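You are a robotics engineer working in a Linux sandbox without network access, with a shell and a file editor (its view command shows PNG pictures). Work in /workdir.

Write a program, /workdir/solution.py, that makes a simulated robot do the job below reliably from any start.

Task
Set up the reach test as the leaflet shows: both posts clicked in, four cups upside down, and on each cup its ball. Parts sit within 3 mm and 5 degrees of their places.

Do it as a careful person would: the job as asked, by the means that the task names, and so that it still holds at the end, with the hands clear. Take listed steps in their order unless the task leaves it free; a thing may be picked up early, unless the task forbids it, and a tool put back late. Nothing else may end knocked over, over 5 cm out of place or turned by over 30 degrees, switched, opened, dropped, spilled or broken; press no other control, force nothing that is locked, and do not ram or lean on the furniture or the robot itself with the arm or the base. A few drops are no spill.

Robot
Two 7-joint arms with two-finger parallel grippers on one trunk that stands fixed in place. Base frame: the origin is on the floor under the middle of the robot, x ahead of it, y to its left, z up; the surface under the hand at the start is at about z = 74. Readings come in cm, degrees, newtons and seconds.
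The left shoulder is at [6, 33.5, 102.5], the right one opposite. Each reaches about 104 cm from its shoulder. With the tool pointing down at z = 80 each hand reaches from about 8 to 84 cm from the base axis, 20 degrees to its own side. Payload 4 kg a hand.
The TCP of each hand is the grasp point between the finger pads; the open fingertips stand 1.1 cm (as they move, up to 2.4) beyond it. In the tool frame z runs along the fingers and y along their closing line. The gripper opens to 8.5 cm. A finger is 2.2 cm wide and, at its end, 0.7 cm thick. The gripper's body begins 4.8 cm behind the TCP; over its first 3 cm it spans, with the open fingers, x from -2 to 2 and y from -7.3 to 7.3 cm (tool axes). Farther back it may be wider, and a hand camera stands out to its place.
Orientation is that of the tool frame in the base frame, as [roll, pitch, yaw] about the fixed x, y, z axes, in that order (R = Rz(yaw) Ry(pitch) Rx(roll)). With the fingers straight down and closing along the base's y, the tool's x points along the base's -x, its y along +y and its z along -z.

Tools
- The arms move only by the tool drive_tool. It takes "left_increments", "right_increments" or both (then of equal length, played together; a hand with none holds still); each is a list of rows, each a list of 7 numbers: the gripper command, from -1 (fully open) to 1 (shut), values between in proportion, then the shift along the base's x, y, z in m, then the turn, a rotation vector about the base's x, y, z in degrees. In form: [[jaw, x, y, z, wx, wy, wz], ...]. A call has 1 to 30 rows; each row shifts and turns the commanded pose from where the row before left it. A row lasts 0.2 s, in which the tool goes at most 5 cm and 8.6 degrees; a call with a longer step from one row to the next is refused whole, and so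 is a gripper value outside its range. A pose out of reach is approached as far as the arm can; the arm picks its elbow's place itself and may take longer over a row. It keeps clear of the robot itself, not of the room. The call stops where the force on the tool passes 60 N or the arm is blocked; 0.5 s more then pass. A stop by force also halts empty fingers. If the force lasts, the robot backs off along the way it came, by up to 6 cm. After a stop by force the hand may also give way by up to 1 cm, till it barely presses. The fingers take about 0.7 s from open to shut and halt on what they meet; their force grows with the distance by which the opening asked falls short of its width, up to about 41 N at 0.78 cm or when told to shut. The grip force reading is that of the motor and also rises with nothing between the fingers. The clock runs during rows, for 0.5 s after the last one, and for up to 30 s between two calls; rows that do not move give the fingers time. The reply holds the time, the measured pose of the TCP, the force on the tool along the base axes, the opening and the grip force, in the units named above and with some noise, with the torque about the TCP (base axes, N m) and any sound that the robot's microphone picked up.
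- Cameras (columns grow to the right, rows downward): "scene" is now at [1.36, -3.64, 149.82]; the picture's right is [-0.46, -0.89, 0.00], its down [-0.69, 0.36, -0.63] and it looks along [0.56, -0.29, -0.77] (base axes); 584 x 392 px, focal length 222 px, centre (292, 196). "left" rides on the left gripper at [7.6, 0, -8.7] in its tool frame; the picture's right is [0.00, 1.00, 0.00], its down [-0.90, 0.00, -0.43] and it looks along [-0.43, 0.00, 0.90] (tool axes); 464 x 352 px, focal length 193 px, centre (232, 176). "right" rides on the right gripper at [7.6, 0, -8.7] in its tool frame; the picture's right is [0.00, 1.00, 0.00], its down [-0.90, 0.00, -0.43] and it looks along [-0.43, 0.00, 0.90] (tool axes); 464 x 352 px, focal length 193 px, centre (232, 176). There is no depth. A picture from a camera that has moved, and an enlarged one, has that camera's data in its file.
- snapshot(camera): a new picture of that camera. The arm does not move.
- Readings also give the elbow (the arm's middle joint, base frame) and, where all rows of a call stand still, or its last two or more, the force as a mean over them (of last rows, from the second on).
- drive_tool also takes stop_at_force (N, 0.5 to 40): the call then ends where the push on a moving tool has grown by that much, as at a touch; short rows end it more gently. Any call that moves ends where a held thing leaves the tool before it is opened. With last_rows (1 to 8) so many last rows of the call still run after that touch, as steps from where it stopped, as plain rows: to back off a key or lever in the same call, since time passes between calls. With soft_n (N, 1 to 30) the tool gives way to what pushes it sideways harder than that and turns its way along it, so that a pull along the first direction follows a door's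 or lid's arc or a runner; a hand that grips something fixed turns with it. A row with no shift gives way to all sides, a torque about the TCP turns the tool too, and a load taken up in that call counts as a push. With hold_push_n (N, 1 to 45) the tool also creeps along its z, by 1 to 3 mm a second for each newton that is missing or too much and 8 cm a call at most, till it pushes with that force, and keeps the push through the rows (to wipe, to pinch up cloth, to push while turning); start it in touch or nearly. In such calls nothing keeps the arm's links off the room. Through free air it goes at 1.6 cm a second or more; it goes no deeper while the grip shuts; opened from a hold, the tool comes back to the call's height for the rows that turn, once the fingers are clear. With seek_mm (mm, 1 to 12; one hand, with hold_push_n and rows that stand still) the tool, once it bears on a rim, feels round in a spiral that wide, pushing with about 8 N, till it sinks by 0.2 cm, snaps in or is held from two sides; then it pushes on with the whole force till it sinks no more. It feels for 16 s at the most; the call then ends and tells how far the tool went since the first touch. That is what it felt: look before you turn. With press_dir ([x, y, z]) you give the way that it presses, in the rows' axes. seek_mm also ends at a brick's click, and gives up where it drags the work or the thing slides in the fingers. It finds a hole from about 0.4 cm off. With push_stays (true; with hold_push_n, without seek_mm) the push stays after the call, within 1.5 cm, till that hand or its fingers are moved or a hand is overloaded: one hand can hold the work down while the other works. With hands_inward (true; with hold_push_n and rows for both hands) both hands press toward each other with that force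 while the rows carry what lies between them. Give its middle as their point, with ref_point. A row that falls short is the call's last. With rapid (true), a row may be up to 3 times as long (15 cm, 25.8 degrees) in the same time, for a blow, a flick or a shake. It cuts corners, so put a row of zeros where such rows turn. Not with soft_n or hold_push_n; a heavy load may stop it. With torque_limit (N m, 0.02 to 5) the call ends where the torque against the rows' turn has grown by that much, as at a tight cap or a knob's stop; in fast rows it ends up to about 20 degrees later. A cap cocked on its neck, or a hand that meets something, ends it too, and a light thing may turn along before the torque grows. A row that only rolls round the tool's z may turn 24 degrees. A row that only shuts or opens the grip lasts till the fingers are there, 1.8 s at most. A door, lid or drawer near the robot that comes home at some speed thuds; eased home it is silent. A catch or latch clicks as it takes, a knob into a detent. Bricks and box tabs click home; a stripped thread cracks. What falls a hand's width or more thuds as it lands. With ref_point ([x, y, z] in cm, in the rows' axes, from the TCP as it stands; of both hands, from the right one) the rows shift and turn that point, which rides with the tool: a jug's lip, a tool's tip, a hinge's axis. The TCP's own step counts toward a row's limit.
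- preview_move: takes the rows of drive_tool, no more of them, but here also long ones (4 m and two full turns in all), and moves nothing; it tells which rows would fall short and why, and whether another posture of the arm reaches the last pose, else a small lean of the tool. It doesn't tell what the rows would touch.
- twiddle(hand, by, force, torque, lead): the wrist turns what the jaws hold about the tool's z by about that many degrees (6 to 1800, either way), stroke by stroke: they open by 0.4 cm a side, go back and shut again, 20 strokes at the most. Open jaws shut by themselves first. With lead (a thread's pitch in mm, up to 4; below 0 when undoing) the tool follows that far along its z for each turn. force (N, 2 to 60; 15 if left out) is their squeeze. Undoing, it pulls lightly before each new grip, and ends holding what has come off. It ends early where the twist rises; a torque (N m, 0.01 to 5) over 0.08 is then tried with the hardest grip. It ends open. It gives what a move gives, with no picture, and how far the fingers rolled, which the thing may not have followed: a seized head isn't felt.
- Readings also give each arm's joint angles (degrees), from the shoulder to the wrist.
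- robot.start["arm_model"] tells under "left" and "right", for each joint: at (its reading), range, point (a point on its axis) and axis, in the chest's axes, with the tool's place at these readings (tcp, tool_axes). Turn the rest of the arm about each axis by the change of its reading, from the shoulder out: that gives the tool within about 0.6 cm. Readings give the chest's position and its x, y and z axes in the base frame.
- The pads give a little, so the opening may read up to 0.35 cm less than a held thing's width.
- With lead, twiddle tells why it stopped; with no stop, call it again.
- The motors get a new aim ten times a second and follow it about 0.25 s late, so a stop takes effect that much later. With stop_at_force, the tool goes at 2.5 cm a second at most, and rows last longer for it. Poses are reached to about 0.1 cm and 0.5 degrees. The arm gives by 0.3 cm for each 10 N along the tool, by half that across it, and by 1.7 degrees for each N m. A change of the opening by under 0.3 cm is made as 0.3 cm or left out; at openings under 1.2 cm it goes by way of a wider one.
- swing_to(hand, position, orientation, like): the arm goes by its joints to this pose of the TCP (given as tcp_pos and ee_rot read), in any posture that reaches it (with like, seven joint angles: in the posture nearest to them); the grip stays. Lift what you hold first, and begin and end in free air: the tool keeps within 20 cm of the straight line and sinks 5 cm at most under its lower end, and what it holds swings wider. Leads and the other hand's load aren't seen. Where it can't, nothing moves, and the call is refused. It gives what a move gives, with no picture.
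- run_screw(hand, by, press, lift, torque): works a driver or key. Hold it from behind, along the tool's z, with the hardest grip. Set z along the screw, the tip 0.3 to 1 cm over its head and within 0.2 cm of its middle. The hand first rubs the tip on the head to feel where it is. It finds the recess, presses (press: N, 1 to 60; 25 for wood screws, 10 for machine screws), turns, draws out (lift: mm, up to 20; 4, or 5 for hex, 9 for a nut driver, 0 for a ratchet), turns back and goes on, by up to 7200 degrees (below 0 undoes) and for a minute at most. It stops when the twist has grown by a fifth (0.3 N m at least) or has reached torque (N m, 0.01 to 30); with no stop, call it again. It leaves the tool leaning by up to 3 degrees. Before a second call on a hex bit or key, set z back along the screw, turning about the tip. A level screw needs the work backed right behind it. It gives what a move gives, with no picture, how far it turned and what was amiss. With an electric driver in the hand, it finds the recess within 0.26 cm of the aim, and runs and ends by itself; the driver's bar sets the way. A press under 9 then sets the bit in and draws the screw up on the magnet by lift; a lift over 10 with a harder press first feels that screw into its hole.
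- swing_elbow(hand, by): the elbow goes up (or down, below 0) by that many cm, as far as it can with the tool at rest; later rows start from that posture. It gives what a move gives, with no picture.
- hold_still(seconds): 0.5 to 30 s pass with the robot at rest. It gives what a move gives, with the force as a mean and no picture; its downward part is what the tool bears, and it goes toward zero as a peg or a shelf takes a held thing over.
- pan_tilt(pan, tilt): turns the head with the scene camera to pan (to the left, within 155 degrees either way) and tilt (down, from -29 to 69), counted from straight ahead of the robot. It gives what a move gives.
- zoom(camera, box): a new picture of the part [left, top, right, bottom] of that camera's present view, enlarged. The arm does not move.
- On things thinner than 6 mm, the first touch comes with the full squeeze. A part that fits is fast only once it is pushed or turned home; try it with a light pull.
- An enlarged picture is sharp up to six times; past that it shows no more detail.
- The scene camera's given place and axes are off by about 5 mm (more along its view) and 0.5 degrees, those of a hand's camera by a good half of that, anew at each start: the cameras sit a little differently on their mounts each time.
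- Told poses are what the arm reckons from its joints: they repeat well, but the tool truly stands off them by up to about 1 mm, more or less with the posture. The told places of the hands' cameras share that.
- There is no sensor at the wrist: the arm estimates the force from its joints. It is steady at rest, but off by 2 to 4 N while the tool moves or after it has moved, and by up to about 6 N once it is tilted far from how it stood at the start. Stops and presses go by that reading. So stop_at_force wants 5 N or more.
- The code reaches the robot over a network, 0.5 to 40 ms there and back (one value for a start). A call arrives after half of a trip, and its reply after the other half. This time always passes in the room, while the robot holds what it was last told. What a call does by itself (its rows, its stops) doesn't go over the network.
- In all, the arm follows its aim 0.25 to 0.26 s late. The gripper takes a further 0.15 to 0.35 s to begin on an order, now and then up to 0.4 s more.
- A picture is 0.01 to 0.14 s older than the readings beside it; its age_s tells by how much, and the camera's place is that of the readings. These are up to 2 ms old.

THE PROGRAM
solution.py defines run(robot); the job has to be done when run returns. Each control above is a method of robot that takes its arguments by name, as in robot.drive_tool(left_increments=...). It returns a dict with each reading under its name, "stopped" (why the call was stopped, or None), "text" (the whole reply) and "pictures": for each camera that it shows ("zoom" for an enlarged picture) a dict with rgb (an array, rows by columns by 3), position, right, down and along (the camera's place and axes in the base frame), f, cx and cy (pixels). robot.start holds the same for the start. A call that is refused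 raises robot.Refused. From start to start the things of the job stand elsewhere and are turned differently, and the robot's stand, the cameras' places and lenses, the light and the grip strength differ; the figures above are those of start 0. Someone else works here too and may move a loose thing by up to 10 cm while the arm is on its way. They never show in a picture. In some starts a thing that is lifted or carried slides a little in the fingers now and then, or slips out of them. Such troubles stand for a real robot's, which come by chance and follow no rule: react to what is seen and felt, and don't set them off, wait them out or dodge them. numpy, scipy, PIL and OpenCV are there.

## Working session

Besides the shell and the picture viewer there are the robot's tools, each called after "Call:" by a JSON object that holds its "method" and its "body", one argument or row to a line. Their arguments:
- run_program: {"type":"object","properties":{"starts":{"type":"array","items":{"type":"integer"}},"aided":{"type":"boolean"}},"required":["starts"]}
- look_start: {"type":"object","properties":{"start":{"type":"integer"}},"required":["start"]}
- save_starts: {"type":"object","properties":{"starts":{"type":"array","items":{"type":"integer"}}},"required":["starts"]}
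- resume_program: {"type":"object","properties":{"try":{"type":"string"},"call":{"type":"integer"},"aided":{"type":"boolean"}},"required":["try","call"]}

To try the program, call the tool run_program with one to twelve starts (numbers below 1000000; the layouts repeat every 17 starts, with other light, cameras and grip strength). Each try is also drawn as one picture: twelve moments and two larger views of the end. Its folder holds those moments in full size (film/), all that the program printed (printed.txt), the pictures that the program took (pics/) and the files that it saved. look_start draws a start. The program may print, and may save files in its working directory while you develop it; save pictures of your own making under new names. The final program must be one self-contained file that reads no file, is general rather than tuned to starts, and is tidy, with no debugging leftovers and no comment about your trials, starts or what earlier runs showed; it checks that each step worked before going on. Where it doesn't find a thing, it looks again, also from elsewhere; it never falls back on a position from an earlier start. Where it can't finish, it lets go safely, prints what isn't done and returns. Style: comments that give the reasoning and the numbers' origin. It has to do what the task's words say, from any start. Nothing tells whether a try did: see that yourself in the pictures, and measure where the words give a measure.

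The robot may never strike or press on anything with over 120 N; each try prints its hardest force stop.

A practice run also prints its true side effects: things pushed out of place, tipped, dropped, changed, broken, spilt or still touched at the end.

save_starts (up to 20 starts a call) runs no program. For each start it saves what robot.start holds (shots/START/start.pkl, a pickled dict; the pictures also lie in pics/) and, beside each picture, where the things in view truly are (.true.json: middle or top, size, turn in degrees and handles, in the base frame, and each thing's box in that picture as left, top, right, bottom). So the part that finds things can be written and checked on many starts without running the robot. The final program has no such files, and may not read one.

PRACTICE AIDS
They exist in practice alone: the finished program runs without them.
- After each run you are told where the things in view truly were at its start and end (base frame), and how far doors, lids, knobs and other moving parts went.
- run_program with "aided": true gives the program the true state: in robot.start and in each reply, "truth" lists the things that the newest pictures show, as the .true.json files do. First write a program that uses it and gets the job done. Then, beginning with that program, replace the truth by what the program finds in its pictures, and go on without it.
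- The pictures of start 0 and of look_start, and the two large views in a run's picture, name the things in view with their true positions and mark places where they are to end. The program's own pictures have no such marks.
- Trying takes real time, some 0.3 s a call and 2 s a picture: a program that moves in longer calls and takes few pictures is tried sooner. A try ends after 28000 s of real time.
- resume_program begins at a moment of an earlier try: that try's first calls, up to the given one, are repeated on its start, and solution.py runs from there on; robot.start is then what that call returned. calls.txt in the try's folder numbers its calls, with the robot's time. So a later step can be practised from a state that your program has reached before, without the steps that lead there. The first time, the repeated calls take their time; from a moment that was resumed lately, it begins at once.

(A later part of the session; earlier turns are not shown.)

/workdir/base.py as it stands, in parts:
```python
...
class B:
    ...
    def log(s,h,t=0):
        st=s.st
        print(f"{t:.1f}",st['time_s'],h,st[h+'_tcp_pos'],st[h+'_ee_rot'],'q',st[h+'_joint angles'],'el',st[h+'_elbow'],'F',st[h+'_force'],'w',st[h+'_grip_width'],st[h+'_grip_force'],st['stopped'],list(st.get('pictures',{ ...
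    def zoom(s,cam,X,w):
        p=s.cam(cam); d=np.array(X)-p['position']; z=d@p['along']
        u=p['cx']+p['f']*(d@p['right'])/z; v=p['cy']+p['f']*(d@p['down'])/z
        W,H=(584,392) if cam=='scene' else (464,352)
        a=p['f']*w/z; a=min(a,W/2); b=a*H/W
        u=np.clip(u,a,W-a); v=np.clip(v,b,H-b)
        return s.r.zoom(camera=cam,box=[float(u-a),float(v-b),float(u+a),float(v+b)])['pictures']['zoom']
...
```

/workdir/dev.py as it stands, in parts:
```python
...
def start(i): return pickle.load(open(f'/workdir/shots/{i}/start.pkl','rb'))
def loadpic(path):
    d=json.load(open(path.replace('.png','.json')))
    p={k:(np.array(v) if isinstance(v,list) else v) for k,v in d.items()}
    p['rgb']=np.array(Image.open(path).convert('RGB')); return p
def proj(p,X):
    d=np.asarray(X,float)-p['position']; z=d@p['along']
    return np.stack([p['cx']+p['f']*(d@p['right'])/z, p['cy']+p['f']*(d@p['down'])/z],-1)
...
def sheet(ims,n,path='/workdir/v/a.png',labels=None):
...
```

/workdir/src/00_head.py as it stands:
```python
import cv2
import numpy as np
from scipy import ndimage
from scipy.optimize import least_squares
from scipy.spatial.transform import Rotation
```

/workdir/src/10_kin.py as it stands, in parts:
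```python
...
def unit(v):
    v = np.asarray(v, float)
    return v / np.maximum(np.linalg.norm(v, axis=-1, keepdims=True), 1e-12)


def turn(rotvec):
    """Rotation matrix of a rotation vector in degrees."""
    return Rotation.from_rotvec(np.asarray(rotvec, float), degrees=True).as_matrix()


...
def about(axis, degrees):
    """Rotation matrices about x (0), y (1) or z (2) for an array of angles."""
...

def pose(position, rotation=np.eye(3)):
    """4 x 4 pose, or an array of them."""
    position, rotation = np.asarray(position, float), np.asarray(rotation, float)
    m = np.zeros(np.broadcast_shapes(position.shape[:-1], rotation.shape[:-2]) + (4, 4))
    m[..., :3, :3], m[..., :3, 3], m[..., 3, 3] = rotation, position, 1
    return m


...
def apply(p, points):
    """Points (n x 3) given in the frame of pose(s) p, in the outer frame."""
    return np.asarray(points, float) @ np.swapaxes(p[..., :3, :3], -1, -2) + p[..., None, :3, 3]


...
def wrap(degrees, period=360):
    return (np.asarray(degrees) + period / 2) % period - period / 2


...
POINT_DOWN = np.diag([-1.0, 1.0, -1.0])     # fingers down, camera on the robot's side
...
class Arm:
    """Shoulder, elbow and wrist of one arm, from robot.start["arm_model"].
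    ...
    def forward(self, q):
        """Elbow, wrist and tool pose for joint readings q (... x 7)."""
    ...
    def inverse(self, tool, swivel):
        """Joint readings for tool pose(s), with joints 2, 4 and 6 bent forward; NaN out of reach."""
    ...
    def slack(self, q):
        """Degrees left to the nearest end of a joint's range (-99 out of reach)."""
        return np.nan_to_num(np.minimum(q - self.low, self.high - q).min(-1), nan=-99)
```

```bash
cd /workdir; cat > stats.py <<'E'
from dev import *
import matplotlib; matplotlib.use('Agg')
import matplotlib.pyplot as plt
E
python3 -c "import matplotlib" ; cat > stats.py <<'E'
from dev import *
np.set_printoptions(precision=2,suppress=True,linewidth=200)
S=sorted(int(os.path.basename(d)) for d in glob.glob('shots/*'))
tabs=[];crops=[]
for i in S:
    s=start(i); row=[]
    for c in ('scene','right'):
        p=s['pictures'][c]
        P=np.array([[x,y,74] for x in np.arange(32,50,1.) for y in np.arange(-35,20,1.)])
        uv=proj(p,P).astype(int); ok=(uv[:,0]>0)&(uv[:,1]>0)&(uv[:,0]<p['rgb'].shape[1])&(uv[:,1]<p['rgb'].shape[0])
        t=np.median(p['rgb'][uv[ok,1],uv[ok,0]],0); tabs.append(t)
    crops.append(cv2.resize(s['pictures']['right']['rgb'][:250],None,fx=.62,fy=.62,interpolation=cv2.INTER_AREA))
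tabs=np.array(tabs); print(tabs.min(0),tabs.max(0)); r=tabs[:,1:]/tabs[:,:1]; print(r.min(0),r.mean(0),r.max(0))
sheet(crops[:36],6,labels=S)
for i in (0,102,119,1,103,120): print(i,[ (t['centre']) for t in json.load(open(f'shots/{i}/pics/000_scene.true.json'))['things'] if 'post' in t['name']], start(i)['right_tcp_pos'])
E
python3 stats.py
```

```text
[98. 83. 63.] [212. 178. 139.]
[0.8  0.58] [0.86 0.66] [0.92 0.79]
0 [[37.4, -7.3, 76.6], [67.0, -14.5, 75.9]] [50.19, -20.85, 105.39]
102 [[37.4, -7.3, 76.6], [67.0, -14.5, 75.9]] [51.76, -16.44, 101.51]
119 [[37.4, -7.3, 76.6], [67.0, -14.5, 75.9]] [53.63, -21.35, 98.7]
1 [[73.9, -4.0, 76.6], [69.7, -27.5, 75.9]] [48.29, -24.98, 107.02]
103 [[73.9, -4.0, 76.6], [69.7, -27.5, 75.9]] [50.39, -20.39, 99.56]
120 [[73.9, -4.1, 76.6], [69.7, -27.5, 75.9]] [43.32, -15.49, 105.67]Traceback (most recent call last):
  File "<string>", line 1, in <module>
    import matplotlib
ModuleNotFoundError: No module named 'matplotlib'
```

View /workdir/v/a.png

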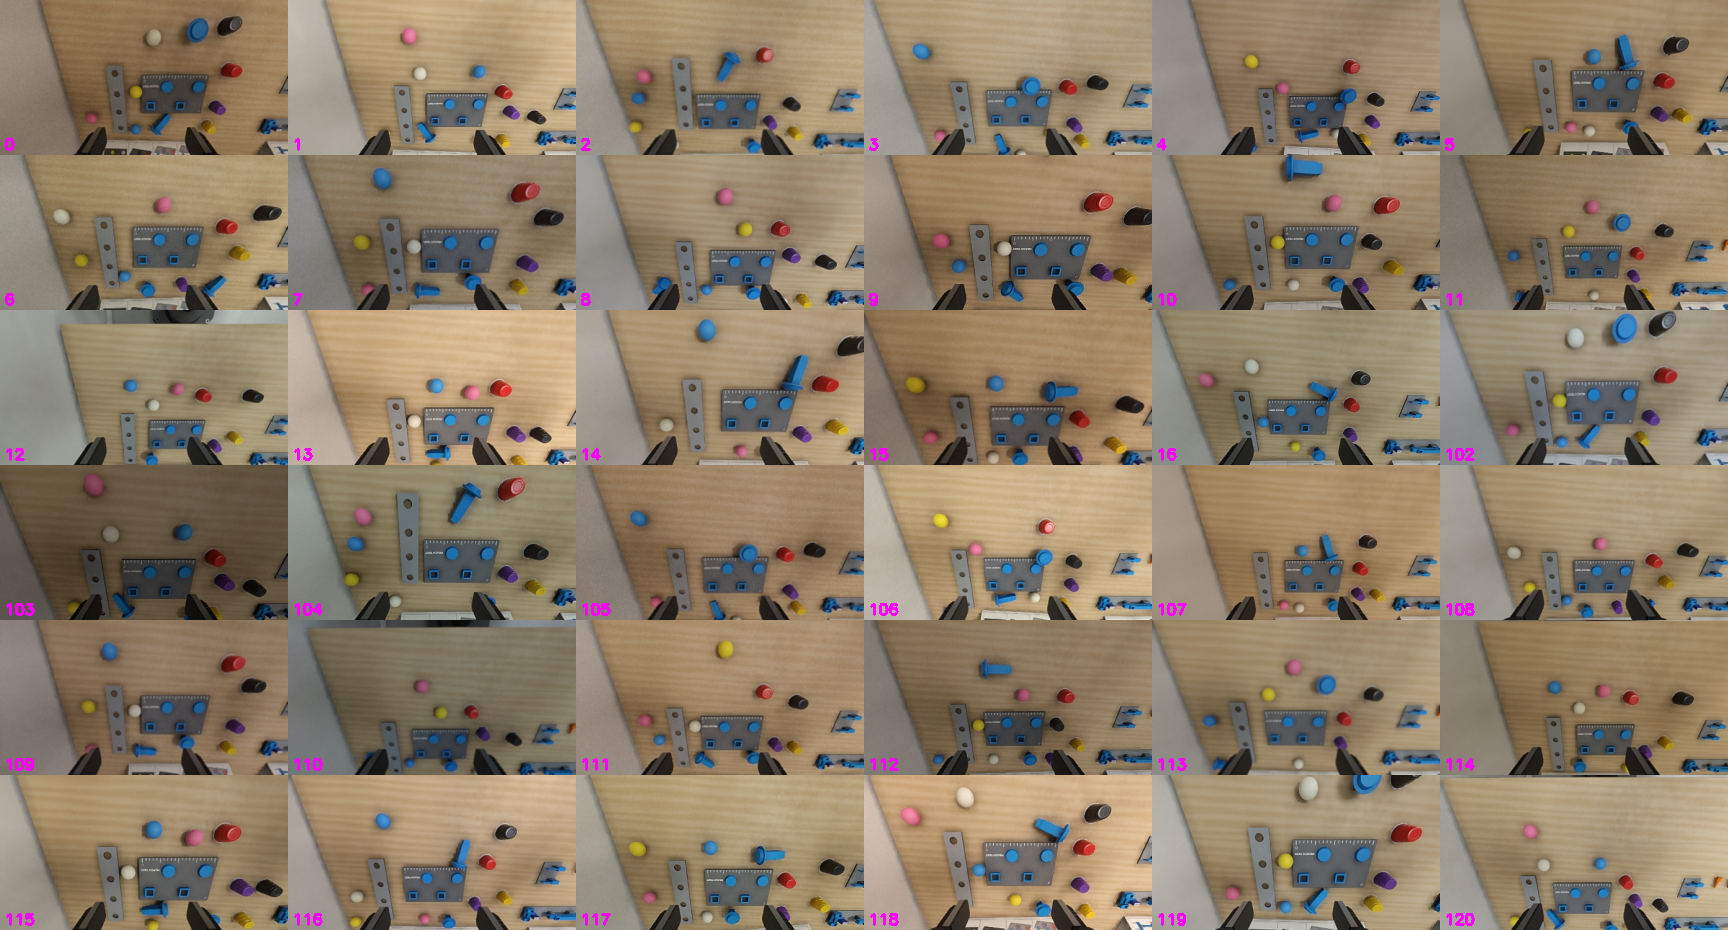

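```bash
cd /workdir; cat > stats.py <<'E'
from dev import *
S=sorted(int(os.path.basename(d)) for d in glob.glob('shots/*'))
WOOD=np.array([180,155,119.])
im=np.full((720,1400,3),40,np.uint8)
for i in S:
    s=start(i)
    for c in ('scene','right','left'):
        p=s['pictures'][c]
        P=np.array([[x,y,74] for x in np.arange(32,70,1.) for y in np.arange(-40,30,1.)])
        uv=proj(p,P).astype(int); ok=(uv[:,0]>0)&(uv[:,1]>0)&(uv[:,0]<p['rgb'].shape[1])&(uv[:,1]<p['rgb'].shape[0])
        px=p['rgb'][uv[ok,1],uv[ok,0]].astype(float)
        px=px[(px[:,0]>1.15*px[:,2])&(px[:,1]>.7*px[:,0])&(px[:,0]>50)]
        t=np.median(px,0)
        N=cv2.GaussianBlur(p['rgb'].astype(np.float32)*(WOOD/t).astype(np.float32)/255,(0,0),.6)
        pts=[(u,v) for u,v in uv[ok][::40]]
        for th in json.load(open(f'shots/{i}/pics/000_{c}.true.json'))['things']:
            if any(w in th['name'] for w in ('target','post','holder')):
                l,tp,r,b=th['box']; 
                for _ in range(12):
                    a=np.random.randn(2); a*=np.random.rand()**.5/np.linalg.norm(a)
                    pts.append((int((l+r)/2+a[0]*(r-l)*.28),int((tp+b)/2+a[1]*(b-tp)*.28)))
        H=cv2.cvtColor(N,cv2.COLOR_RGB2HSV)
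        for u,v in pts:
            if not(0<=u<N.shape[1] and 0<=v<N.shape[0]): continue
            h,sa,va=H[v,u]; col=tuple(int(x) for x in np.clip(N[v,u]*300,0,255))
            cv2.circle(im,(int(((h+60)%360)*2.5),int(700-sa*680)),1,col,-1)
            cv2.circle(im,(920+int(va*430),int(700-sa*680)),1,col,-1)
for h in range(-60,300,20): cv2.putText(im,str(h),(int((h+60)*2.5),716),0,.4,(255,255,255)); cv2.line(im,(int((h+60)*2.5),700),(int((h+60)*2.5),706),(255,255,255))
for s in range(11): cv2.putText(im,str(s/10),(895,int(700-s*68)),0,.4,(255,255,255));cv2.putText(im,str(s/10),(920+s*43,716),0,.4,(255,255,255))
Image.fromarray(im).save('v/a.png')
E
python3 stats.py
```

```text
Traceback (most recent call last):
  File "/workdir/stats.py", line 18, in <module>
    l,tp,r,b=th['box'];
             ~~^^^^^^^
KeyError: 'box'
```

View /workdir/v/a.png

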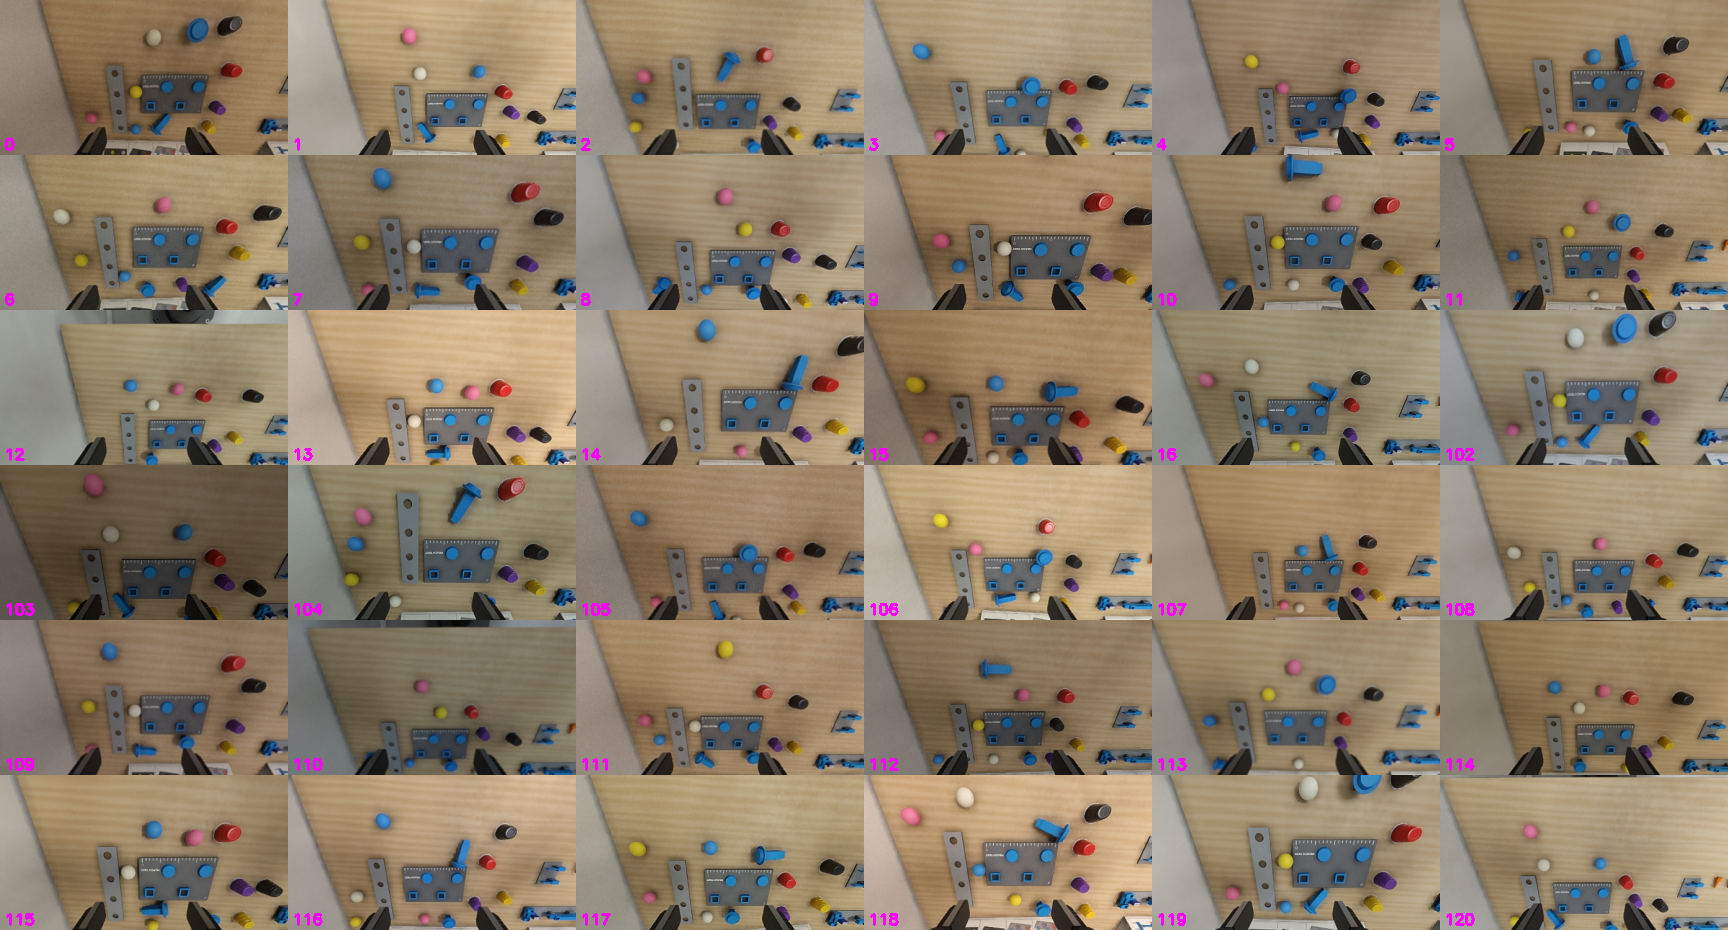

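```bash
cd /workdir; sed -i "s/if any(w in th\['name'\]/if 'box' in th and any(w in th['name']/" stats.py; python3 stats.py
```

```text
(no output)
```

View /workdir/v/a.png

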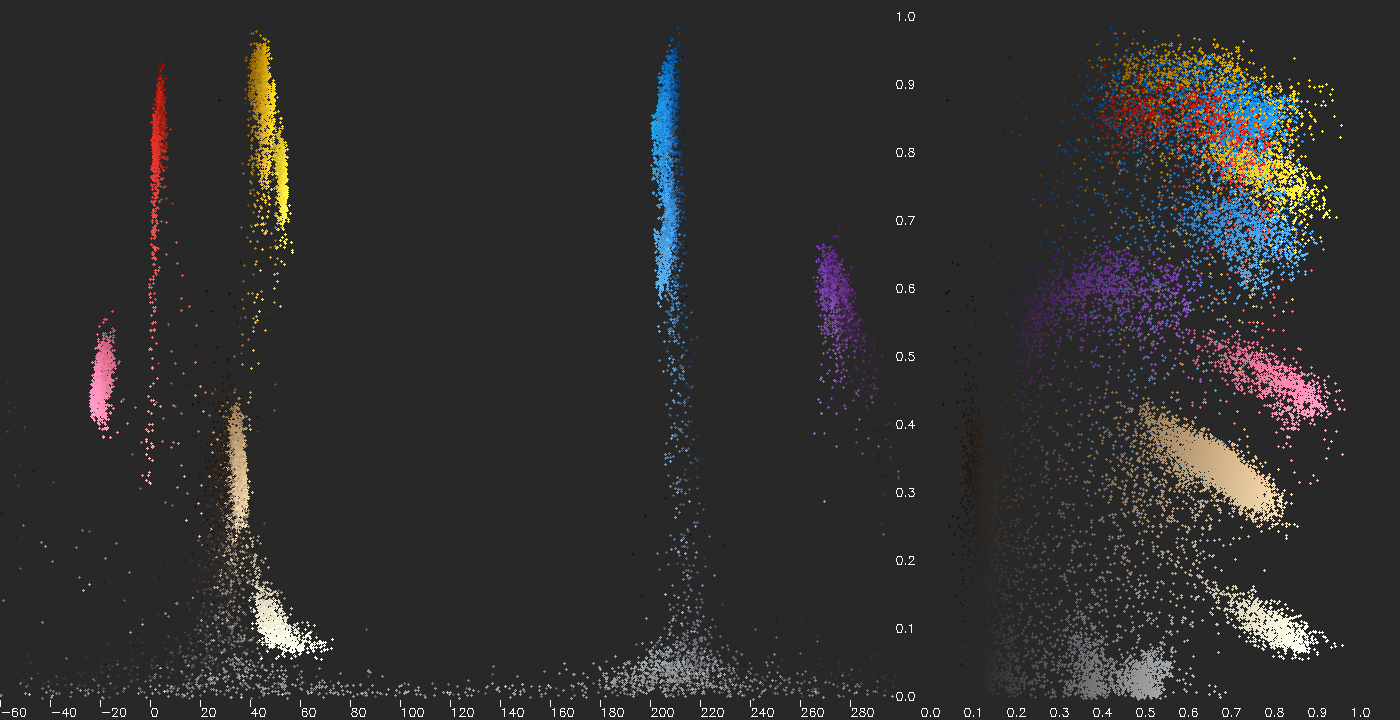

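```bash
cd /workdir; cat > src/20_view.py <<'E'


# ---------------------------------------------------------------- pictures

# Hue (degrees), saturation and value ranges, once a camera's gains make the table top WOOD.
WOOD = np.array([180, 155, 119]) / 255
COLOURS = {
    "blue": ((190, 230), (0.35, 1), (0.08, 9)),
    "red": ((-8, 14), (0.3, 1), (0.15, 9)),
    "pink": ((-40, -8), (0.25, 1), (0.2, 9)),
    "purple": ((250, 312), (0.25, 1), (0.1, 9)),
    "yellow": ((37, 65), (0.6, 1), (0.2, 9)),
    "white": ((36, 110), (0, 0.23), (0.45, 9)),
    "black": ((-45, 315), (0, 0.5), (0, 0.26)),
    "grey": ((-45, 315), (0, 0.13), (0.28, 0.66)),
    "pale": ((-45, 315), (0, 0.19), (0.42, 9)),
    "wood": ((22, 44), (0.21, 0.56), (0.27, 9)),
}


def sample(image, uv):
    """Bilinear samples of an image at pixel positions (... x 2); NaN outside it."""
    flat = uv.reshape(-1, 2).astype(np.float32)
    padded = np.resize(flat, (-(-len(flat) // 1024) or 1, 1024, 2))     # remap wants a small grid
    out = cv2.remap(image, padded, None, cv2.INTER_LINEAR, borderValue=(np.nan,) * 3)
    return out.reshape((-1,) + image.shape[2:])[:len(flat)].reshape(uv.shape[:-1] + image.shape[2:])


class View:
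    """One picture with its camera: `told` as the robot gives it, `pose` with the mount's error."""

    def __init__(self, picture, gain=1.0, mount=np.eye(4)):
        axes = np.stack([picture["right"], picture["down"], picture["along"]], 1)
        self.told = pose(picture["position"], Rotation.from_matrix(axes).as_matrix())
        self.pose = self.told @ mount
        self.f, self.centre = picture["f"], np.array([picture["cx"], picture["cy"]]) - 0.5
        self.rgb = cv2.GaussianBlur(np.float32(picture["rgb"] * (gain / 255)), (0, 0), 0.8)
        self.size = np.array(self.rgb.shape[1::-1])
        self.hidden = np.zeros(self.rgb.shape[:2], np.uint8)    # where something is in the way
        self._hsv = cv2.cvtColor(self.rgb, cv2.COLOR_RGB2HSV)
        self._hsv[..., 0] = wrap(self._hsv[..., 0] - 135) + 135
        self._masks = {}

    def mask(self, colour):
        if colour not in self._masks:
            low, high = np.array(COLOURS[colour], float).T
            self._masks[colour] = np.float32(cv2.inRange(self._hsv, low, high) > 0)
        return self._masks[colour]

    def pixels(self, in_camera):
        return self.centre + self.f * in_camera[..., :2] / np.maximum(in_camera[..., 2:], 0.5)

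    def project(self, points):
        return self.pixels((np.asarray(points, float) - self.pose[:3, 3]) @ self.pose[:3, :3])

    def on_level(self, uv, z):
        """Where the pixels' rays meet the level z."""
        uv = np.asarray(uv, float)
        ray = np.concatenate([(uv - self.centre) / self.f, np.ones_like(uv[..., :1])], -1)
        ray = ray @ self.pose[:3, :3].T
        return self.pose[:3, 3] + ray * (z - self.pose[2, 3]) / np.minimum(ray[..., 2:], -1e-3)

    def silhouette(self, solids, place, grow=0.0):
        """Mask of the pixels that convex solids at this place cover, grown by `grow` cm."""
        out = np.zeros(self.hidden.shape, np.uint8)
        for solid in solids:
            local = apply(np.linalg.inv(self.pose) @ place, solid)
            local = local[local[:, 2] > 0.5]
            if len(local) > 2:
                hull = cv2.convexHull(np.int32(np.round(self.pixels(local))))
                cv2.fillConvexPoly(out, hull, 1)
                if grow:
                    width = min(int(2 * grow * self.f / local[:, 2].mean()) + 1, 200)
                    cv2.polylines(out, [hull], True, 1, width)
        return out

    def outline(self, solids, in_camera, spacing=4.0):
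        """Points (model frame) along the silhouette of convex solids, and their outward normals."""
        hulls = []
        for solid in solids:
            uv = np.float32(self.pixels(apply(in_camera, solid)))
            order = cv2.convexHull(uv, returnPoints=False)[:, 0]
            corners, step = uv[order], np.roll(uv[order], -1, 0) - uv[order]
            hulls.append((solid[order], corners, step, unit(step[:, ::-1] * [1, -1])))
        points, normals = [], []
        for k, (vertices, corners, step, outward) in enumerate(hulls):
            run = np.r_[0, np.cumsum(np.linalg.norm(step, axis=1))]
            at = np.interp(np.linspace(0, run[-1], int(np.clip(run[-1] / spacing, 12, 300)), False)
                           + 1e-3, run, np.arange(len(run)))
            side = np.minimum(at.astype(int), len(corners) - 1)
            part = (at - side)[:, None]
            uv = corners[side] + part * step[side]
            keep = np.ones(len(uv), bool)
            for _, other, _, out in hulls[:k] + hulls[k + 1:]:
                keep &= (uv @ out.T - np.sum(other * out, 1)).max(1) > 0.3
            points.append((vertices[side] * (1 - part) + np.roll(vertices, -1, 0)[side] * part)[keep])
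            normals.append(outward[side][keep])
        return np.concatenate(points), np.concatenate(normals)

    def edges(self, colour, uv, normals, reach):
        """How far along each normal the colour ends (pixels, NaN if not within reach), and
        whether the place can be seen at all."""
        t = np.arange(-reach - 4.0, reach + 5)
        line = uv[:, None] + t[:, None] * normals[:, None]
        shown = np.where(self.hidden, np.float32(np.nan), self.mask(colour))
        inside = sample(shown, line)
        drop = (inside[:, :-8] + inside[:, 1:-7] + inside[:, 2:-6] + inside[:, 3:-5]
                - inside[:, 5:-3] - inside[:, 6:-2] - inside[:, 7:-1] - inside[:, 8:])
        drop = np.nan_to_num(drop) / 4
        best = np.argmax(drop - 0.3 * np.abs(t[4:-4]) / reach, 1)
        found = drop[np.arange(len(uv)), best] > 0.7
        # The mask's border depends on its thresholds; the half-way colour doesn't.
        near = t[4:-4][best][:, None] + np.arange(-3, 3.1, 0.5)
        rgb = sample(self.rgb, uv[:, None] + near[..., None] * normals[:, None])
        contrast = rgb[:, 0] - rgb[:, -1]
        share = np.einsum("ntc,nc->nt", rgb - rgb[:, -1:], contrast)
        share = np.clip(share / (np.sum(contrast ** 2, 1)[:, None] + 1e-6), 0, 1)
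        offset = near[:, 0] + 0.5 * (share.sum(1) - 0.5)
        return np.where(found, offset, np.nan), np.isfinite(inside[:, reach:reach + 9]).all(1)


def fit(views, solids, colour, in_camera, spread, reach):
    """Fit a model's silhouette to the edges of its colour, in one or several views.

    in_camera(x, view) gives the model's pose in that camera for parameters x, which start at zero
    and are expected within `spread`. Edges are first sought `reach` cm around, then ever nearer.
    Returns x, the share of the visible outline that lies on an edge, and the share that is visible.
    """
    spread = np.asarray(spread, float)
    x = np.zeros(len(spread))
    for cm in np.r_[reach, np.geomspace(reach, 0.1, 5)]:
        matches, visible, total = [], 0, 0
        for view in views:
            place = in_camera(x, view)
            points, normals = view.outline(solids, place)
            local = apply(place, points)
            uv, scale = view.pixels(local), view.f / max(np.median(local[:, 2]), 1)
            window = int(np.clip(cm * scale, 3, 90))
            offset, seen = view.edges(colour, uv, normals, window)
            visible, total = visible + seen.sum(), total + len(seen)
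            ok = np.isfinite(offset)
            matches.append((view, points[ok], normals[ok], np.sum(uv * normals, 1)[ok] + offset[ok],
                            np.full(ok.sum(), window / 4), np.full(ok.sum(), max(1.2, 0.06 * scale))))

        def misses(x):
            return np.concatenate([np.sum(v.pixels(apply(in_camera(x, v), p)) * n, 1) - at
                                   for v, p, n, at, _, _ in matches])

        noise = np.concatenate([m[4] for m in matches])
        for _ in range(3):
            miss = misses(x)
            slope = np.stack([(misses(x + d) - miss) * 1e3 for d in np.diag(spread) / 1e3], 1)
            # Cauchy weights; neighbouring points err alike, so 4 of them count as one.
            weight = 1 / (noise ** 2 + miss ** 2) / 4
            x = x - spread * np.linalg.solve(slope.T * weight @ slope + np.eye(len(x)),
                                             slope.T @ (weight * miss) + x / spread)
    on_edge = np.abs(misses(x)) < np.concatenate([m[5] for m in matches])
    return x, min(on_edge.sum() / max(visible, 1), 1.0), visible / max(total, 1)


def nudge(x):
    """Pose from three shifts (cm) and three turns (degrees)."""
    return pose(x[:3], turn(x[3:6]))


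def table_gain(picture, level):
    """Gains that turn this camera's view of the table top into WOOD."""
    view = View(picture)
    ahead = [[x, y, level] for x in range(30, 76) for y in range(-40, 31)]
    rgb = sample(view.rgb, view.project(ahead))
    r, g, b = rgb.T
    return WOOD / np.median(rgb[(r > 1.15 * b) & (g > 0.7 * r) & (g > 1.08 * b) & (r > 0.15)], 0)
E
cat > body.py <<'E'
def tl(yaw,lean=0,tdir=0):
    a=np.radians(tdir)
    return turn(lean*np.array([np.sin(a),-np.cos(a),0]))@turn([0,0,yaw])@POINT_DOWN
def run(robot):
    b=B(robot)
    A={h:Arm(robot.start['arm_model'][h],np.array(robot.start['chest position'])) for h in('left','right')}
    def sw(h,p,R,s):
        q=A[h].inverse(pose(p,R),s)
        assert A[h].slack(q)>3,q
        b.st=robot.swing_to(hand=h,position=list(map(float,p)),orientation=Rotation.from_matrix(R).as_euler('xyz',degrees=True).tolist(),like=q.tolist())
        b.log(h)
    h='right'
    sw('left',[35,40,110],tl(0),20)
    sw(h,[50,-15,100],tl(-60),10)
    for p,R in [([56,-11,92],tl(-45)),([58,-12,90],tl(-90)),([56,-11,92],tl(-135)),([58,-11,90],tl(-180)),([56,-11,92],tl(-225)),([56,-11,100],tl(-270)),
        ([55,-12,88],turn([0,0,-270])@turn([0,-25,0])@POINT_DOWN),([52,-12,88],turn([0,0,-320])@turn([0,-30,0])@POINT_DOWN)]:
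        sw(h,p,R,10)
        b.zoom(h,[56.5,-11.5,75],12)
        b.zoom(h,[67,-14.5,76],6)
        b.zoom(h,[37.4,-7.3,76.6],5)
        b.zoom(h,[47.7,6,76.2],5)
E
cat src/00_head.py src/10_kin.py base.py body.py > solution.py; python3 -c "
exec(open('solution.py').read())
from dev import start
np.set_printoptions(precision=1,suppress=True)
s=start(0)
A=Arm(s['arm_model']['right'],np.array(s['chest position']))
for p,R in [([55,-12,88],turn([0,0,-270])@turn([0,-25,0])@POINT_DOWN),([52,-12,88],turn([0,0,-320])@turn([0,-30,0])@POINT_DOWN),([56,-11,100],tl(-270)),([56,-11,92],tl(-45))]:
    q=A.inverse(pose(p,R),10); print(q,A.forward(q)[:2])
"
```

```text
[ 19.7  38.   15.8  92.3 -43.1  55.9 -70.8] (array([ 30.4, -24.8, 135.6]), array([ 55. , -25.1, 116.1]))
[ 34.8  26.7  21.5 119.6 -73.5  21.2 -90.8] (array([ 21.5, -22.7, 140.1]), array([ 40.1, -21.9, 114.8]))
[  32.3   35.4   15.4   66.5   -9.    79.3 -107.9] (array([ 26.6, -20.5, 136.8]), array([ 56., -11., 131.]))
[ 32.5  38.9  15.   75.4 -10.2  67.  118.3] (array([ 28.3, -19.3, 135.2]), array([ 56., -11., 123.]))
```

Call:
{"method": "run_program", "body": {
  "starts": [0],
  "aided": true
}}

```text
start 0: the program crashed; ended at 0 s after 0 calls; force stops 0; side effects: none; picture: runs/007_start0/film.png
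truly, at the start (base frame, cm): target cup middle [47.7, 6.0, 76.2], turned 93.0 degrees; target ball middle [38.7, -18.4, 76.0], turned -66.0 degrees; target cup middle [68.5, 3.7, 76.2], turned 121.0 degrees; target ball middle [69.6, -24.4, 76.0], turned 69.0 degrees; target cup middle [60.4, 5.0, 76.2], turned 103.0 degrees; target ball middle [54.4, -23.8, 76.0], turned -176.0 degrees; target cup middle [36.0, 1.9, 76.2], turned 92.0 degrees; target ball middle [64.5, -40.6, 76.0], turned 0.0 degrees; short post middle [37.4, -7.3, 76.6], turned 106.0 degrees; tall post middle [67.0, -14.5, 75.9], turned 140.0 degrees; ball holder middle [59.0, -30.5, 74.5], turned -90.0 degrees; gripper finger middle [49.1, 29.0, 75.8], turned -90.0 degrees; gripper finger middle [53.9, 29.0, 75.8], turned -90.0 degrees; finger stand middle [51.5, 29.5, 74.7], turned -90.0 degrees; joint pin middle [48.9, 38.5, 74.8], turned -90.0 degrees; gripper palm middle [68.5, 27.7, 76.3], turned -90.0 degrees
truly, at the end (base frame, cm): target cup middle [47.7, 6.0, 76.2], turned 93.0 degrees; target ball middle [38.7, -18.4, 76.0], turned -66.0 degrees; target cup middle [68.5, 3.7, 76.2], turned 121.0 degrees; target ball middle [69.6, -24.4, 76.0], turned 69.0 degrees; target cup middle [60.4, 5.0, 76.2], turned 103.0 degrees; target ball middle [54.4, -23.8, 76.0], turned -176.0 degrees; target cup middle [36.0, 1.9, 76.2], turned 92.0 degrees; target ball middle [64.5, -40.6, 76.0], turned 0.0 degrees; short post middle [37.4, -7.3, 76.6], turned 106.0 degrees; tall post middle [67.0, -14.5, 75.9], turned 140.0 degrees; ball holder middle [59.0, -30.5, 74.5], turned -90.0 degrees; gripper finger middle [49.1, 29.0, 75.8], turned -90.0 degrees; gripper finger middle [53.9,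 29.0, 75.8], turned -90.0 degrees; finger stand middle [51.5, 29.5, 74.7], turned -90.0 degrees; joint pin middle [48.9, 38.5, 74.8], turned -90.0 degrees; gripper palm middle [68.5, 27.7, 76.3], turned -90.0 degrees
Traceback (most recent call last):
  File "solution.py", line 194, in run
    sw('left',[35,40,110],tl(0),20)
    ~~^^^^^^^^^^^^^^^^^^^^^^^^^^^^^
  File "solution.py", line 190, in sw
    assert A[h].slack(q)>3,q
           ^^^^^^^^^^^^^^^
AssertionError: [-104.05689751   12.64139966 -107.20191118   98.66446553   12.10963519
   85.23826504  175.43335173]
```

```bash
cd /workdir; d=$(ls -d runs/* | tail -1); python3 -c "
from dev import *
F=sorted(glob.glob('$d/pics/*.png'))[3:]
sheet([cv2.resize(loadpic(f)['rgb'],None,fx=.45,fy=.45,interpolation=cv2.INTER_AREA) for f in F],8,labels=[f[-12:-9] for f in F])
"
```

```text
Traceback (most recent call last):
  File "<string>", line 4, in <module>
    sheet([cv2.resize(loadpic(f)['rgb'],None,fx=.45,fy=.45,interpolation=cv2.INTER_AREA) for f in F],8,labels=[f[-12:-9] for f in F])
    ~~~~~^^^^^^^^^^^^^^^^^^^^^^^^^^^^^^^^^^^^^^^^^^^^^^^^^^^^^^^^^^^^^^^^^^^^^^^^^^^^^^^^^^^^^^^^^^^^^^^^^^^^^^^^^^^^^^^^^^^^^^^^^^^^
  File "/workdir/dev.py", line 28, in sheet
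    h=max(i.shape[0] for i in ims); w=max(i.shape[1] for i in ims)
ValueError: max() iterable argument is empty
```

View /workdir/v/a.png

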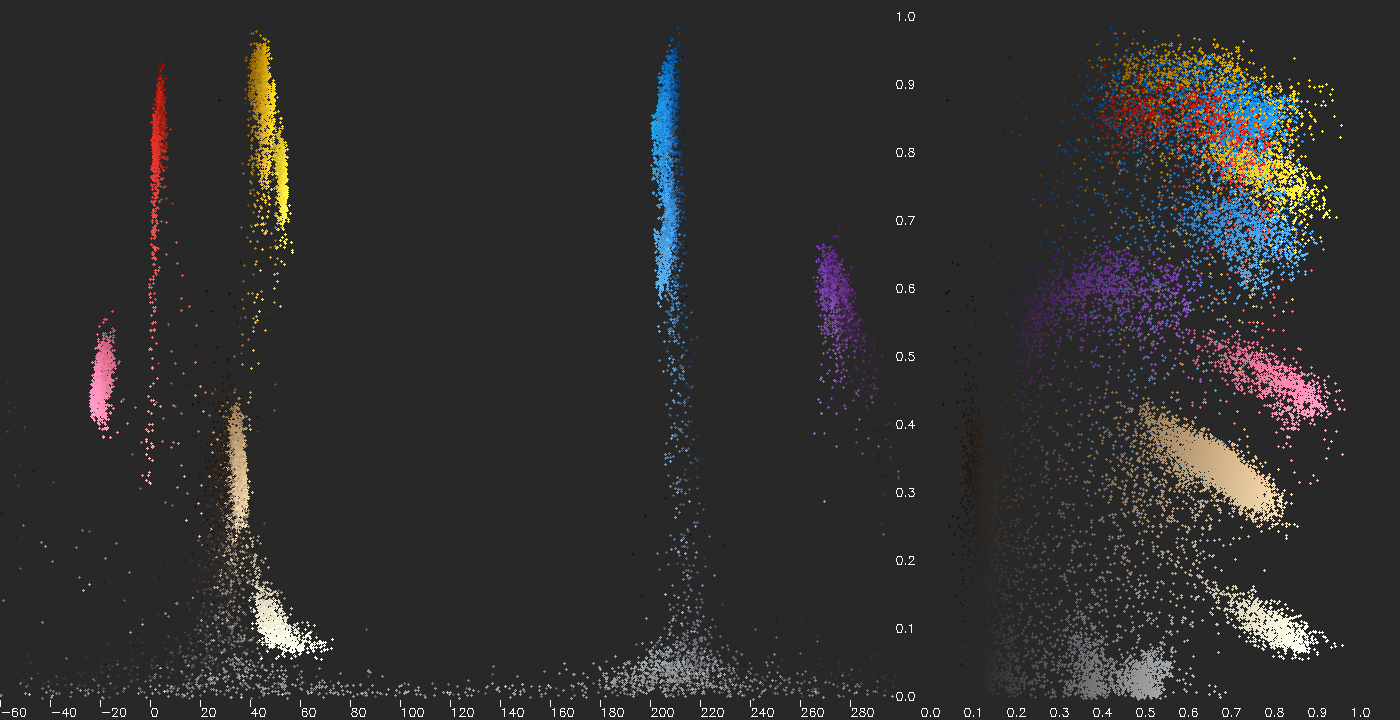

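```bash
cd /workdir; sed -i "s/sw('left',\[35,40,110\],tl(0),20)/sw('left',[42,35,110],tl(40),10)/" body.py; cat src/00_head.py src/10_kin.py base.py body.py > solution.py
```

```text
(no output)
```

Call:
{"method": "run_program", "body": {
  "starts": [0],
  "aided": true
}}

```text
start 0: the program ran to its end; ended at 28 s after 42 calls; force stops 0; side effects: none; picture: runs/008_start0/film.png
truly, at the start (base frame, cm): target cup middle [47.7, 6.0, 76.2], turned 93.0 degrees; target ball middle [38.7, -18.4, 76.0], turned -66.0 degrees; target cup middle [68.5, 3.7, 76.2], turned 121.0 degrees; target ball middle [69.6, -24.4, 76.0], turned 69.0 degrees; target cup middle [60.4, 5.0, 76.2], turned 103.0 degrees; target ball middle [54.4, -23.8, 76.0], turned -176.0 degrees; target cup middle [36.0, 1.9, 76.2], turned 92.0 degrees; target ball middle [64.5, -40.6, 76.0], turned 0.0 degrees; short post middle [37.4, -7.3, 76.6], turned 106.0 degrees; tall post middle [67.0, -14.5, 75.9], turned 140.0 degrees; ball holder middle [59.0, -30.5, 74.5], turned -90.0 degrees; gripper finger middle [49.1, 29.0, 75.8], turned -90.0 degrees; gripper finger middle [53.9, 29.0, 75.8], turned -90.0 degrees; finger stand middle [51.5, 29.5, 74.7], turned -90.0 degrees; joint pin middle [48.9, 38.5, 74.8], turned -90.0 degrees; gripper palm middle [68.5, 27.7, 76.3], turned -90.0 degrees
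truly, at the end (base frame, cm): target cup middle [47.7, 6.0, 76.2], turned 93.0 degrees; target ball middle [38.7, -18.4, 76.0], turned -66.0 degrees; target cup middle [68.5, 3.7, 76.2], turned 121.0 degrees; target ball middle [69.6, -24.4, 76.0], turned 69.0 degrees; target cup middle [60.4, 5.0, 76.2], turned 103.0 degrees; target ball middle [54.4, -23.8, 76.0], turned -176.0 degrees; target cup middle [36.0, 1.9, 76.2], turned 92.0 degrees; target ball middle [64.5, -40.6, 76.0], turned 0.0 degrees; short post middle [37.4, -7.3, 76.6], turned 106.0 degrees; tall post middle [67.0, -14.5, 75.9], turned 140.0 degrees; ball holder middle [59.0, -30.5, 74.5], turned -90.0 degrees; reach test leaflet middle [86.2, -17.7, 87.3], turned -92.0 degrees; gripper finger middle [49.1, 29.0, 75.8], turned -90.0 degrees; joint pin middle [48.9, 38.5, 74.8], turned -90.0 degrees; gripper finger middle [53.9, 29.0, 75.8], turned -90.0 degrees; joint pin middle [48.9, 43.5, 74.8], turned -90.0 degrees
0.0 2.4 left [41.96, 34.98, 109.96] [179.9, 0.0, -140.0] q [-41.3, 10.4, -45.8, 88.5, 7.5, 84.4, 135.2] el [10.9, 38.19, 144.0] F [-0.3, -1.2, -2.1] w 8.53 0.1 None []
0.0 6.2 right [49.97, -15.01, 100.0] [-180.0, 0.2, 120.2] q [34.4, 25.0, 18.6, 83.9, -7.9, 72.4, 105.1] el [21.21, -23.32, 140.5] F [-1.0, -0.7, 1.6] w 8.53 0.1 None []
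0.0 7.5 right [56.02, -11.01, 92.03] [-179.8, 0.1, 135.0] q [30.8, 38.1, 12.7, 76.1, -8.3, 66.8, 117.5] el [28.69, -20.1, 135.52] F [-1.6, -1.1, 0.3] w 8.53 0.0 None []
0.0 10.4 right [58.03, -11.98, 89.97] [-179.8, 0.0, 90.1] q [29.2, 41.4, 13.8, 74.1, -10.0, 65.9, 75.5] el [30.6, -19.89, 134.0] F [0.2, 2.4, 2.5] w 8.53 0.1 None []
0.0 13.4 right [55.98, -11.03, 91.96] [-179.8, -0.2, 45.1] q [32.5, 38.2, 16.2, 76.6, -11.1, 66.7, 29.9] el [28.3, -19.39, 135.5] F [0.0, -0.5, 0.4] w 8.53 0.0 None []
0.0 16.4 right [57.99, -11.03, 89.99] [180.0, 0.2, 0.3] q [29.9, 41.8, 13.5, 73.3, -9.9, 66.3, -15.4] el [30.71, -19.39, 133.81] F [-1.3, 0.0, 1.4] w 8.53 0.1 None []
0.0 19.4 right [55.99, -10.94, 91.99] [-179.8, -0.1, -44.8] q [32.2, 38.1, 15.3, 76.6, -10.2, 66.4, -60.8] el [28.3, -19.6, 135.49] F [0.8, -1.0, 0.2] w 8.53 0.1 None []
0.0 22.4 right [56.03, -10.97, 100.03] [-179.7, 0.1, -90.0] q [32.4, 34.5, 16.5, 67.7, -9.5, 78.8, -106.9] el [26.59, -20.59, 137.1] F [-2.0, -0.5, 0.2] w 8.53 0.1 None []
0.0 25.0 right [55.01, -12.0, 87.97] [179.8, 25.0, -89.9] q [18.8, 37.6, 15.5, 92.7, -42.6, 56.2, -70.4] el [30.6, -25.2, 135.71] F [-1.1, 0.4, 1.0] w 8.53 0.1 None []
0.0 27.5 right [51.96, -12.03, 87.99] [-179.8, 30.3, -139.7] q [31.9, 25.6, 18.8, 120.9, -73.9, 20.3, -88.7] el [21.91, -23.82, 140.3] F [-0.7, 0.5, 1.2] w 8.53 0.1 None []
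```

```bash
cd /workdir; d=$(ls -d runs/* | tail -1); python3 -c "
from dev import *
F=sorted(glob.glob('$d/pics/*.png'))[3:]
sheet([cv2.resize(loadpic(f)['rgb'],None,fx=.4,fy=.4,interpolation=cv2.INTER_AREA) for f in F],8,labels=[f[-12:-9] for f in F])
"
```

```text
(no output)
```

View /workdir/v/a.png

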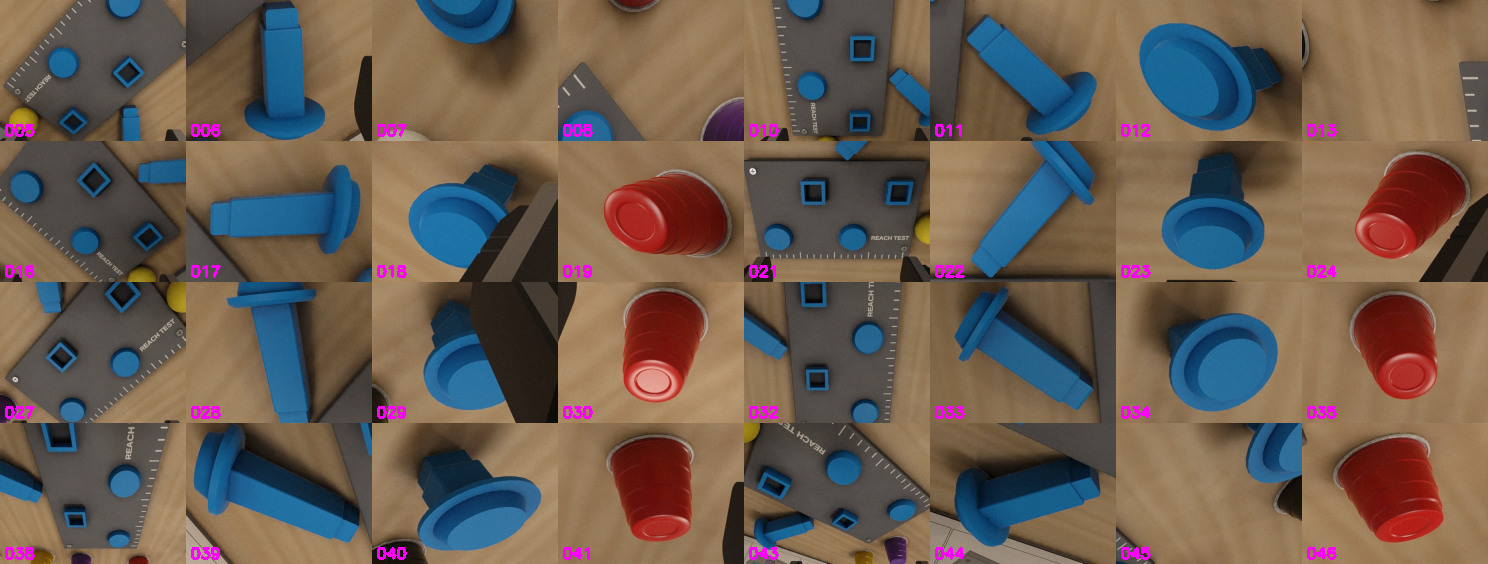

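```bash
cd /workdir; cat > dims.py <<'E'
import sys
exec(open('src/00_head.py').read()+open('src/10_kin.py').read()+open('src/20_view.py').read().replace('apply(in_camera, solid)','apply(in_camera, solid[:,:3])'))
from dev import loadpic,sheet,glob
np.set_printoptions(precision=3,suppress=True,linewidth=200)
def rev(prof,n=48,at=(0,0)):
    a=(np.arange(n)+.5)*2*np.pi/n; k=2**.5 if n==4 else 1
    return np.concatenate([np.c_[at[0]+r*k*np.cos(a),at[1]+r*k*np.sin(a),np.full(n,z)] for r,z in prof])
P=dict(mx=0,my=0,mz=0,ma=0,mb=0,mc=0, px=56.5,py=-11.5,pz=75,pyaw=0, sx=3.5,sy1=2.5,sy2=-7.5,bx=-3.5,by1=7.5,by2=-2.5,so=1.4,sh=1.2,br=2,bt=1.7,bh=.8,
  a0=.9,a=.9,L=1.2,b=1.1,u0=1.9,ur=1.6,d0=1.2,d1=.8,R=2.7,pr=2,pt=1.7,H=8.6,h=5.2,
  tx=67,ty=-14.5,tz=75.9,ta=0,tb=77,tyaw=-40,qx=37.4,qy=-7.3,qz=74,qyaw=106, cx=47.7,cy=6,cz=74,c0=2.3,c1=1.65,c2=1.45,ch=4.5,cz0=.15,cz1=4.3)
K=list(P); x0=np.array([P[k] for k in K],float)
sp=np.array([5 if k in('ma','mb','mc','pyaw','ta','tb','tyaw','qyaw') else .001 if k in ('sx','sy1','ch','cz0','h','H') else .5 for k in K])
def post(p,H): return [rev([(p['a0'],0),(p['a'],p['L'])],4),rev([(p['b'],p['L']),(p['b'],H-p['d0'])],4),rev([(p['ur'],H-p['u0']),(p['R'],H-p['d0']),(p['R'],H-p['d1'])]),rev([(p['pr'],H-p['d1']),(p['pt'],H)])]
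def things(x):
    p=dict(zip(K,x))
    plate=[rev([(p['so'],0),(p['so'],p['sh'])],4,(p['sx'],p[k])) for k in('sy1','sy2')]+[rev([(p['br'],0),(p['bt'],p['bh'])],48,(p['bx'],p[k])) for k in('by1','by2')]
    T=[(plate,pose([p['px'],p['py'],p['pz']],about(2,p['pyaw']))),
       (post(p,p['H']),pose([p['tx'],p['ty'],p['tz']],about(2,p['tyaw'])@about(1,p['tb'])@about(2,p['ta']))@pose([0,0,-4.3])),
       (post(p,p['h']),pose([p['qx'],p['qy'],p['qz']],about(2,p['qyaw']))),
       ([rev([(p['c0'],p['cz0']),(p['c1'],p['cz1']),(p['c2'],p['ch'])])],pose([p['cx'],p['cy'],p['cz']]))]
    return [[apply(t,s) for s in S] for S,t in T]
d='runs/008_start0/pics/'
g=table_gain(loadpic(d+'000_right.png'),74)
F=sorted(glob.glob(d+'*zoom.png')); V=[View(loadpic(f),g) for f in F]
x=x0.copy()
for cm in [1,1,1,.7,.5,.5,.3,.2,.2,.1,.1,.07,.07,.05,.05]:
    T0=things(x); D=[things(x+e*1e-4) for e in np.eye(len(x))]
    J=[];r=[];w=[];ims=[]
    for i,v in enumerate(V):
        k=i%4
        if F[i][-12:-9] in('007','008','013','045','029','018'): continue
        S=[np.concatenate([T0[k][j]]+[(Dd[k][j]-T0[k][j])*1e4 for Dd in D],1) for j in range(len(T0[k]))]
        C=np.linalg.inv(v.told@nudge(x[:6]))
        pts,n=v.outline(S,C); loc=apply(C,pts[:,:3]); uv=v.pixels(loc); win=int(np.clip(cm*v.f/np.median(loc[:,2]),3,90))
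        off,_=v.edges('red' if k==3 else 'blue',uv,n,win); ok=np.isfinite(off)
        j=np.stack([np.sum((v.pixels(apply(np.linalg.inv(v.told@nudge((x+e*1e-4)[:6])),pts[:,:3]+1e-4*pts[:,3+3*m:6+3*m]))-uv)*n,1)*1e4 for m,e in enumerate(np.eye(len(x)))],1)
        J.append(j[ok]);r.append(off[ok]);w.append(1/((win/4)**2+off[ok]**2))
        im=(np.clip(v.rgb,0,1)*255).astype(np.uint8)
        for u,nn,o in zip(uv,n,off):
            cv2.line(im,tuple(np.int32(np.round(u))),tuple(np.int32(np.round(u+nn*np.nan_to_num(o)*5))),(255,255,0) if np.isfinite(o) else (255,0,0))
        ims.append(im)
    J=np.concatenate(J);r=np.concatenate(r);w=np.concatenate(w)
    Hh=J.T*w@J+np.diag(1/sp**2)
    x=x+np.linalg.solve(Hh,J.T@(w*r)-(x-x0)/sp**2)
print(np.median(abs(r)))
print(' '.join(f'{k}={v:.3f}' for k,v in zip(K,x)))
sheet([ims[i] for i in (0,1,3,4,6,7,10,11,-3,-2,-1,-5)],4)
E
python3 dims.py
```

```text
0.39313364028930664
mx=-0.177 my=0.024 mz=-0.748 ma=-0.006 mb=-0.233 mc=0.131 px=55.875 py=-10.990 pz=75.168 pyaw=-0.016 sx=3.500 sy1=2.500 sy2=-7.883 bx=-3.097 by1=7.710 by2=-2.686 so=1.430 sh=1.215 br=2.046 bt=1.784 bh=0.693 a0=0.922 a=1.040 L=1.287 b=1.162 u0=1.317 ur=2.353 d0=1.113 d1=0.817 R=2.687 pr=2.112 pt=1.673 H=8.600 h=5.199 tx=67.018 ty=-14.612 tz=75.833 ta=-0.315 tb=76.808 tyaw=-40.287 qx=37.427 qy=-7.401 qz=74.008 qyaw=105.751 cx=47.640 cy=5.935 cz=73.894 c0=2.248 c1=1.638 c2=1.499 ch=4.499 cz0=0.151 cz1=4.204
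```

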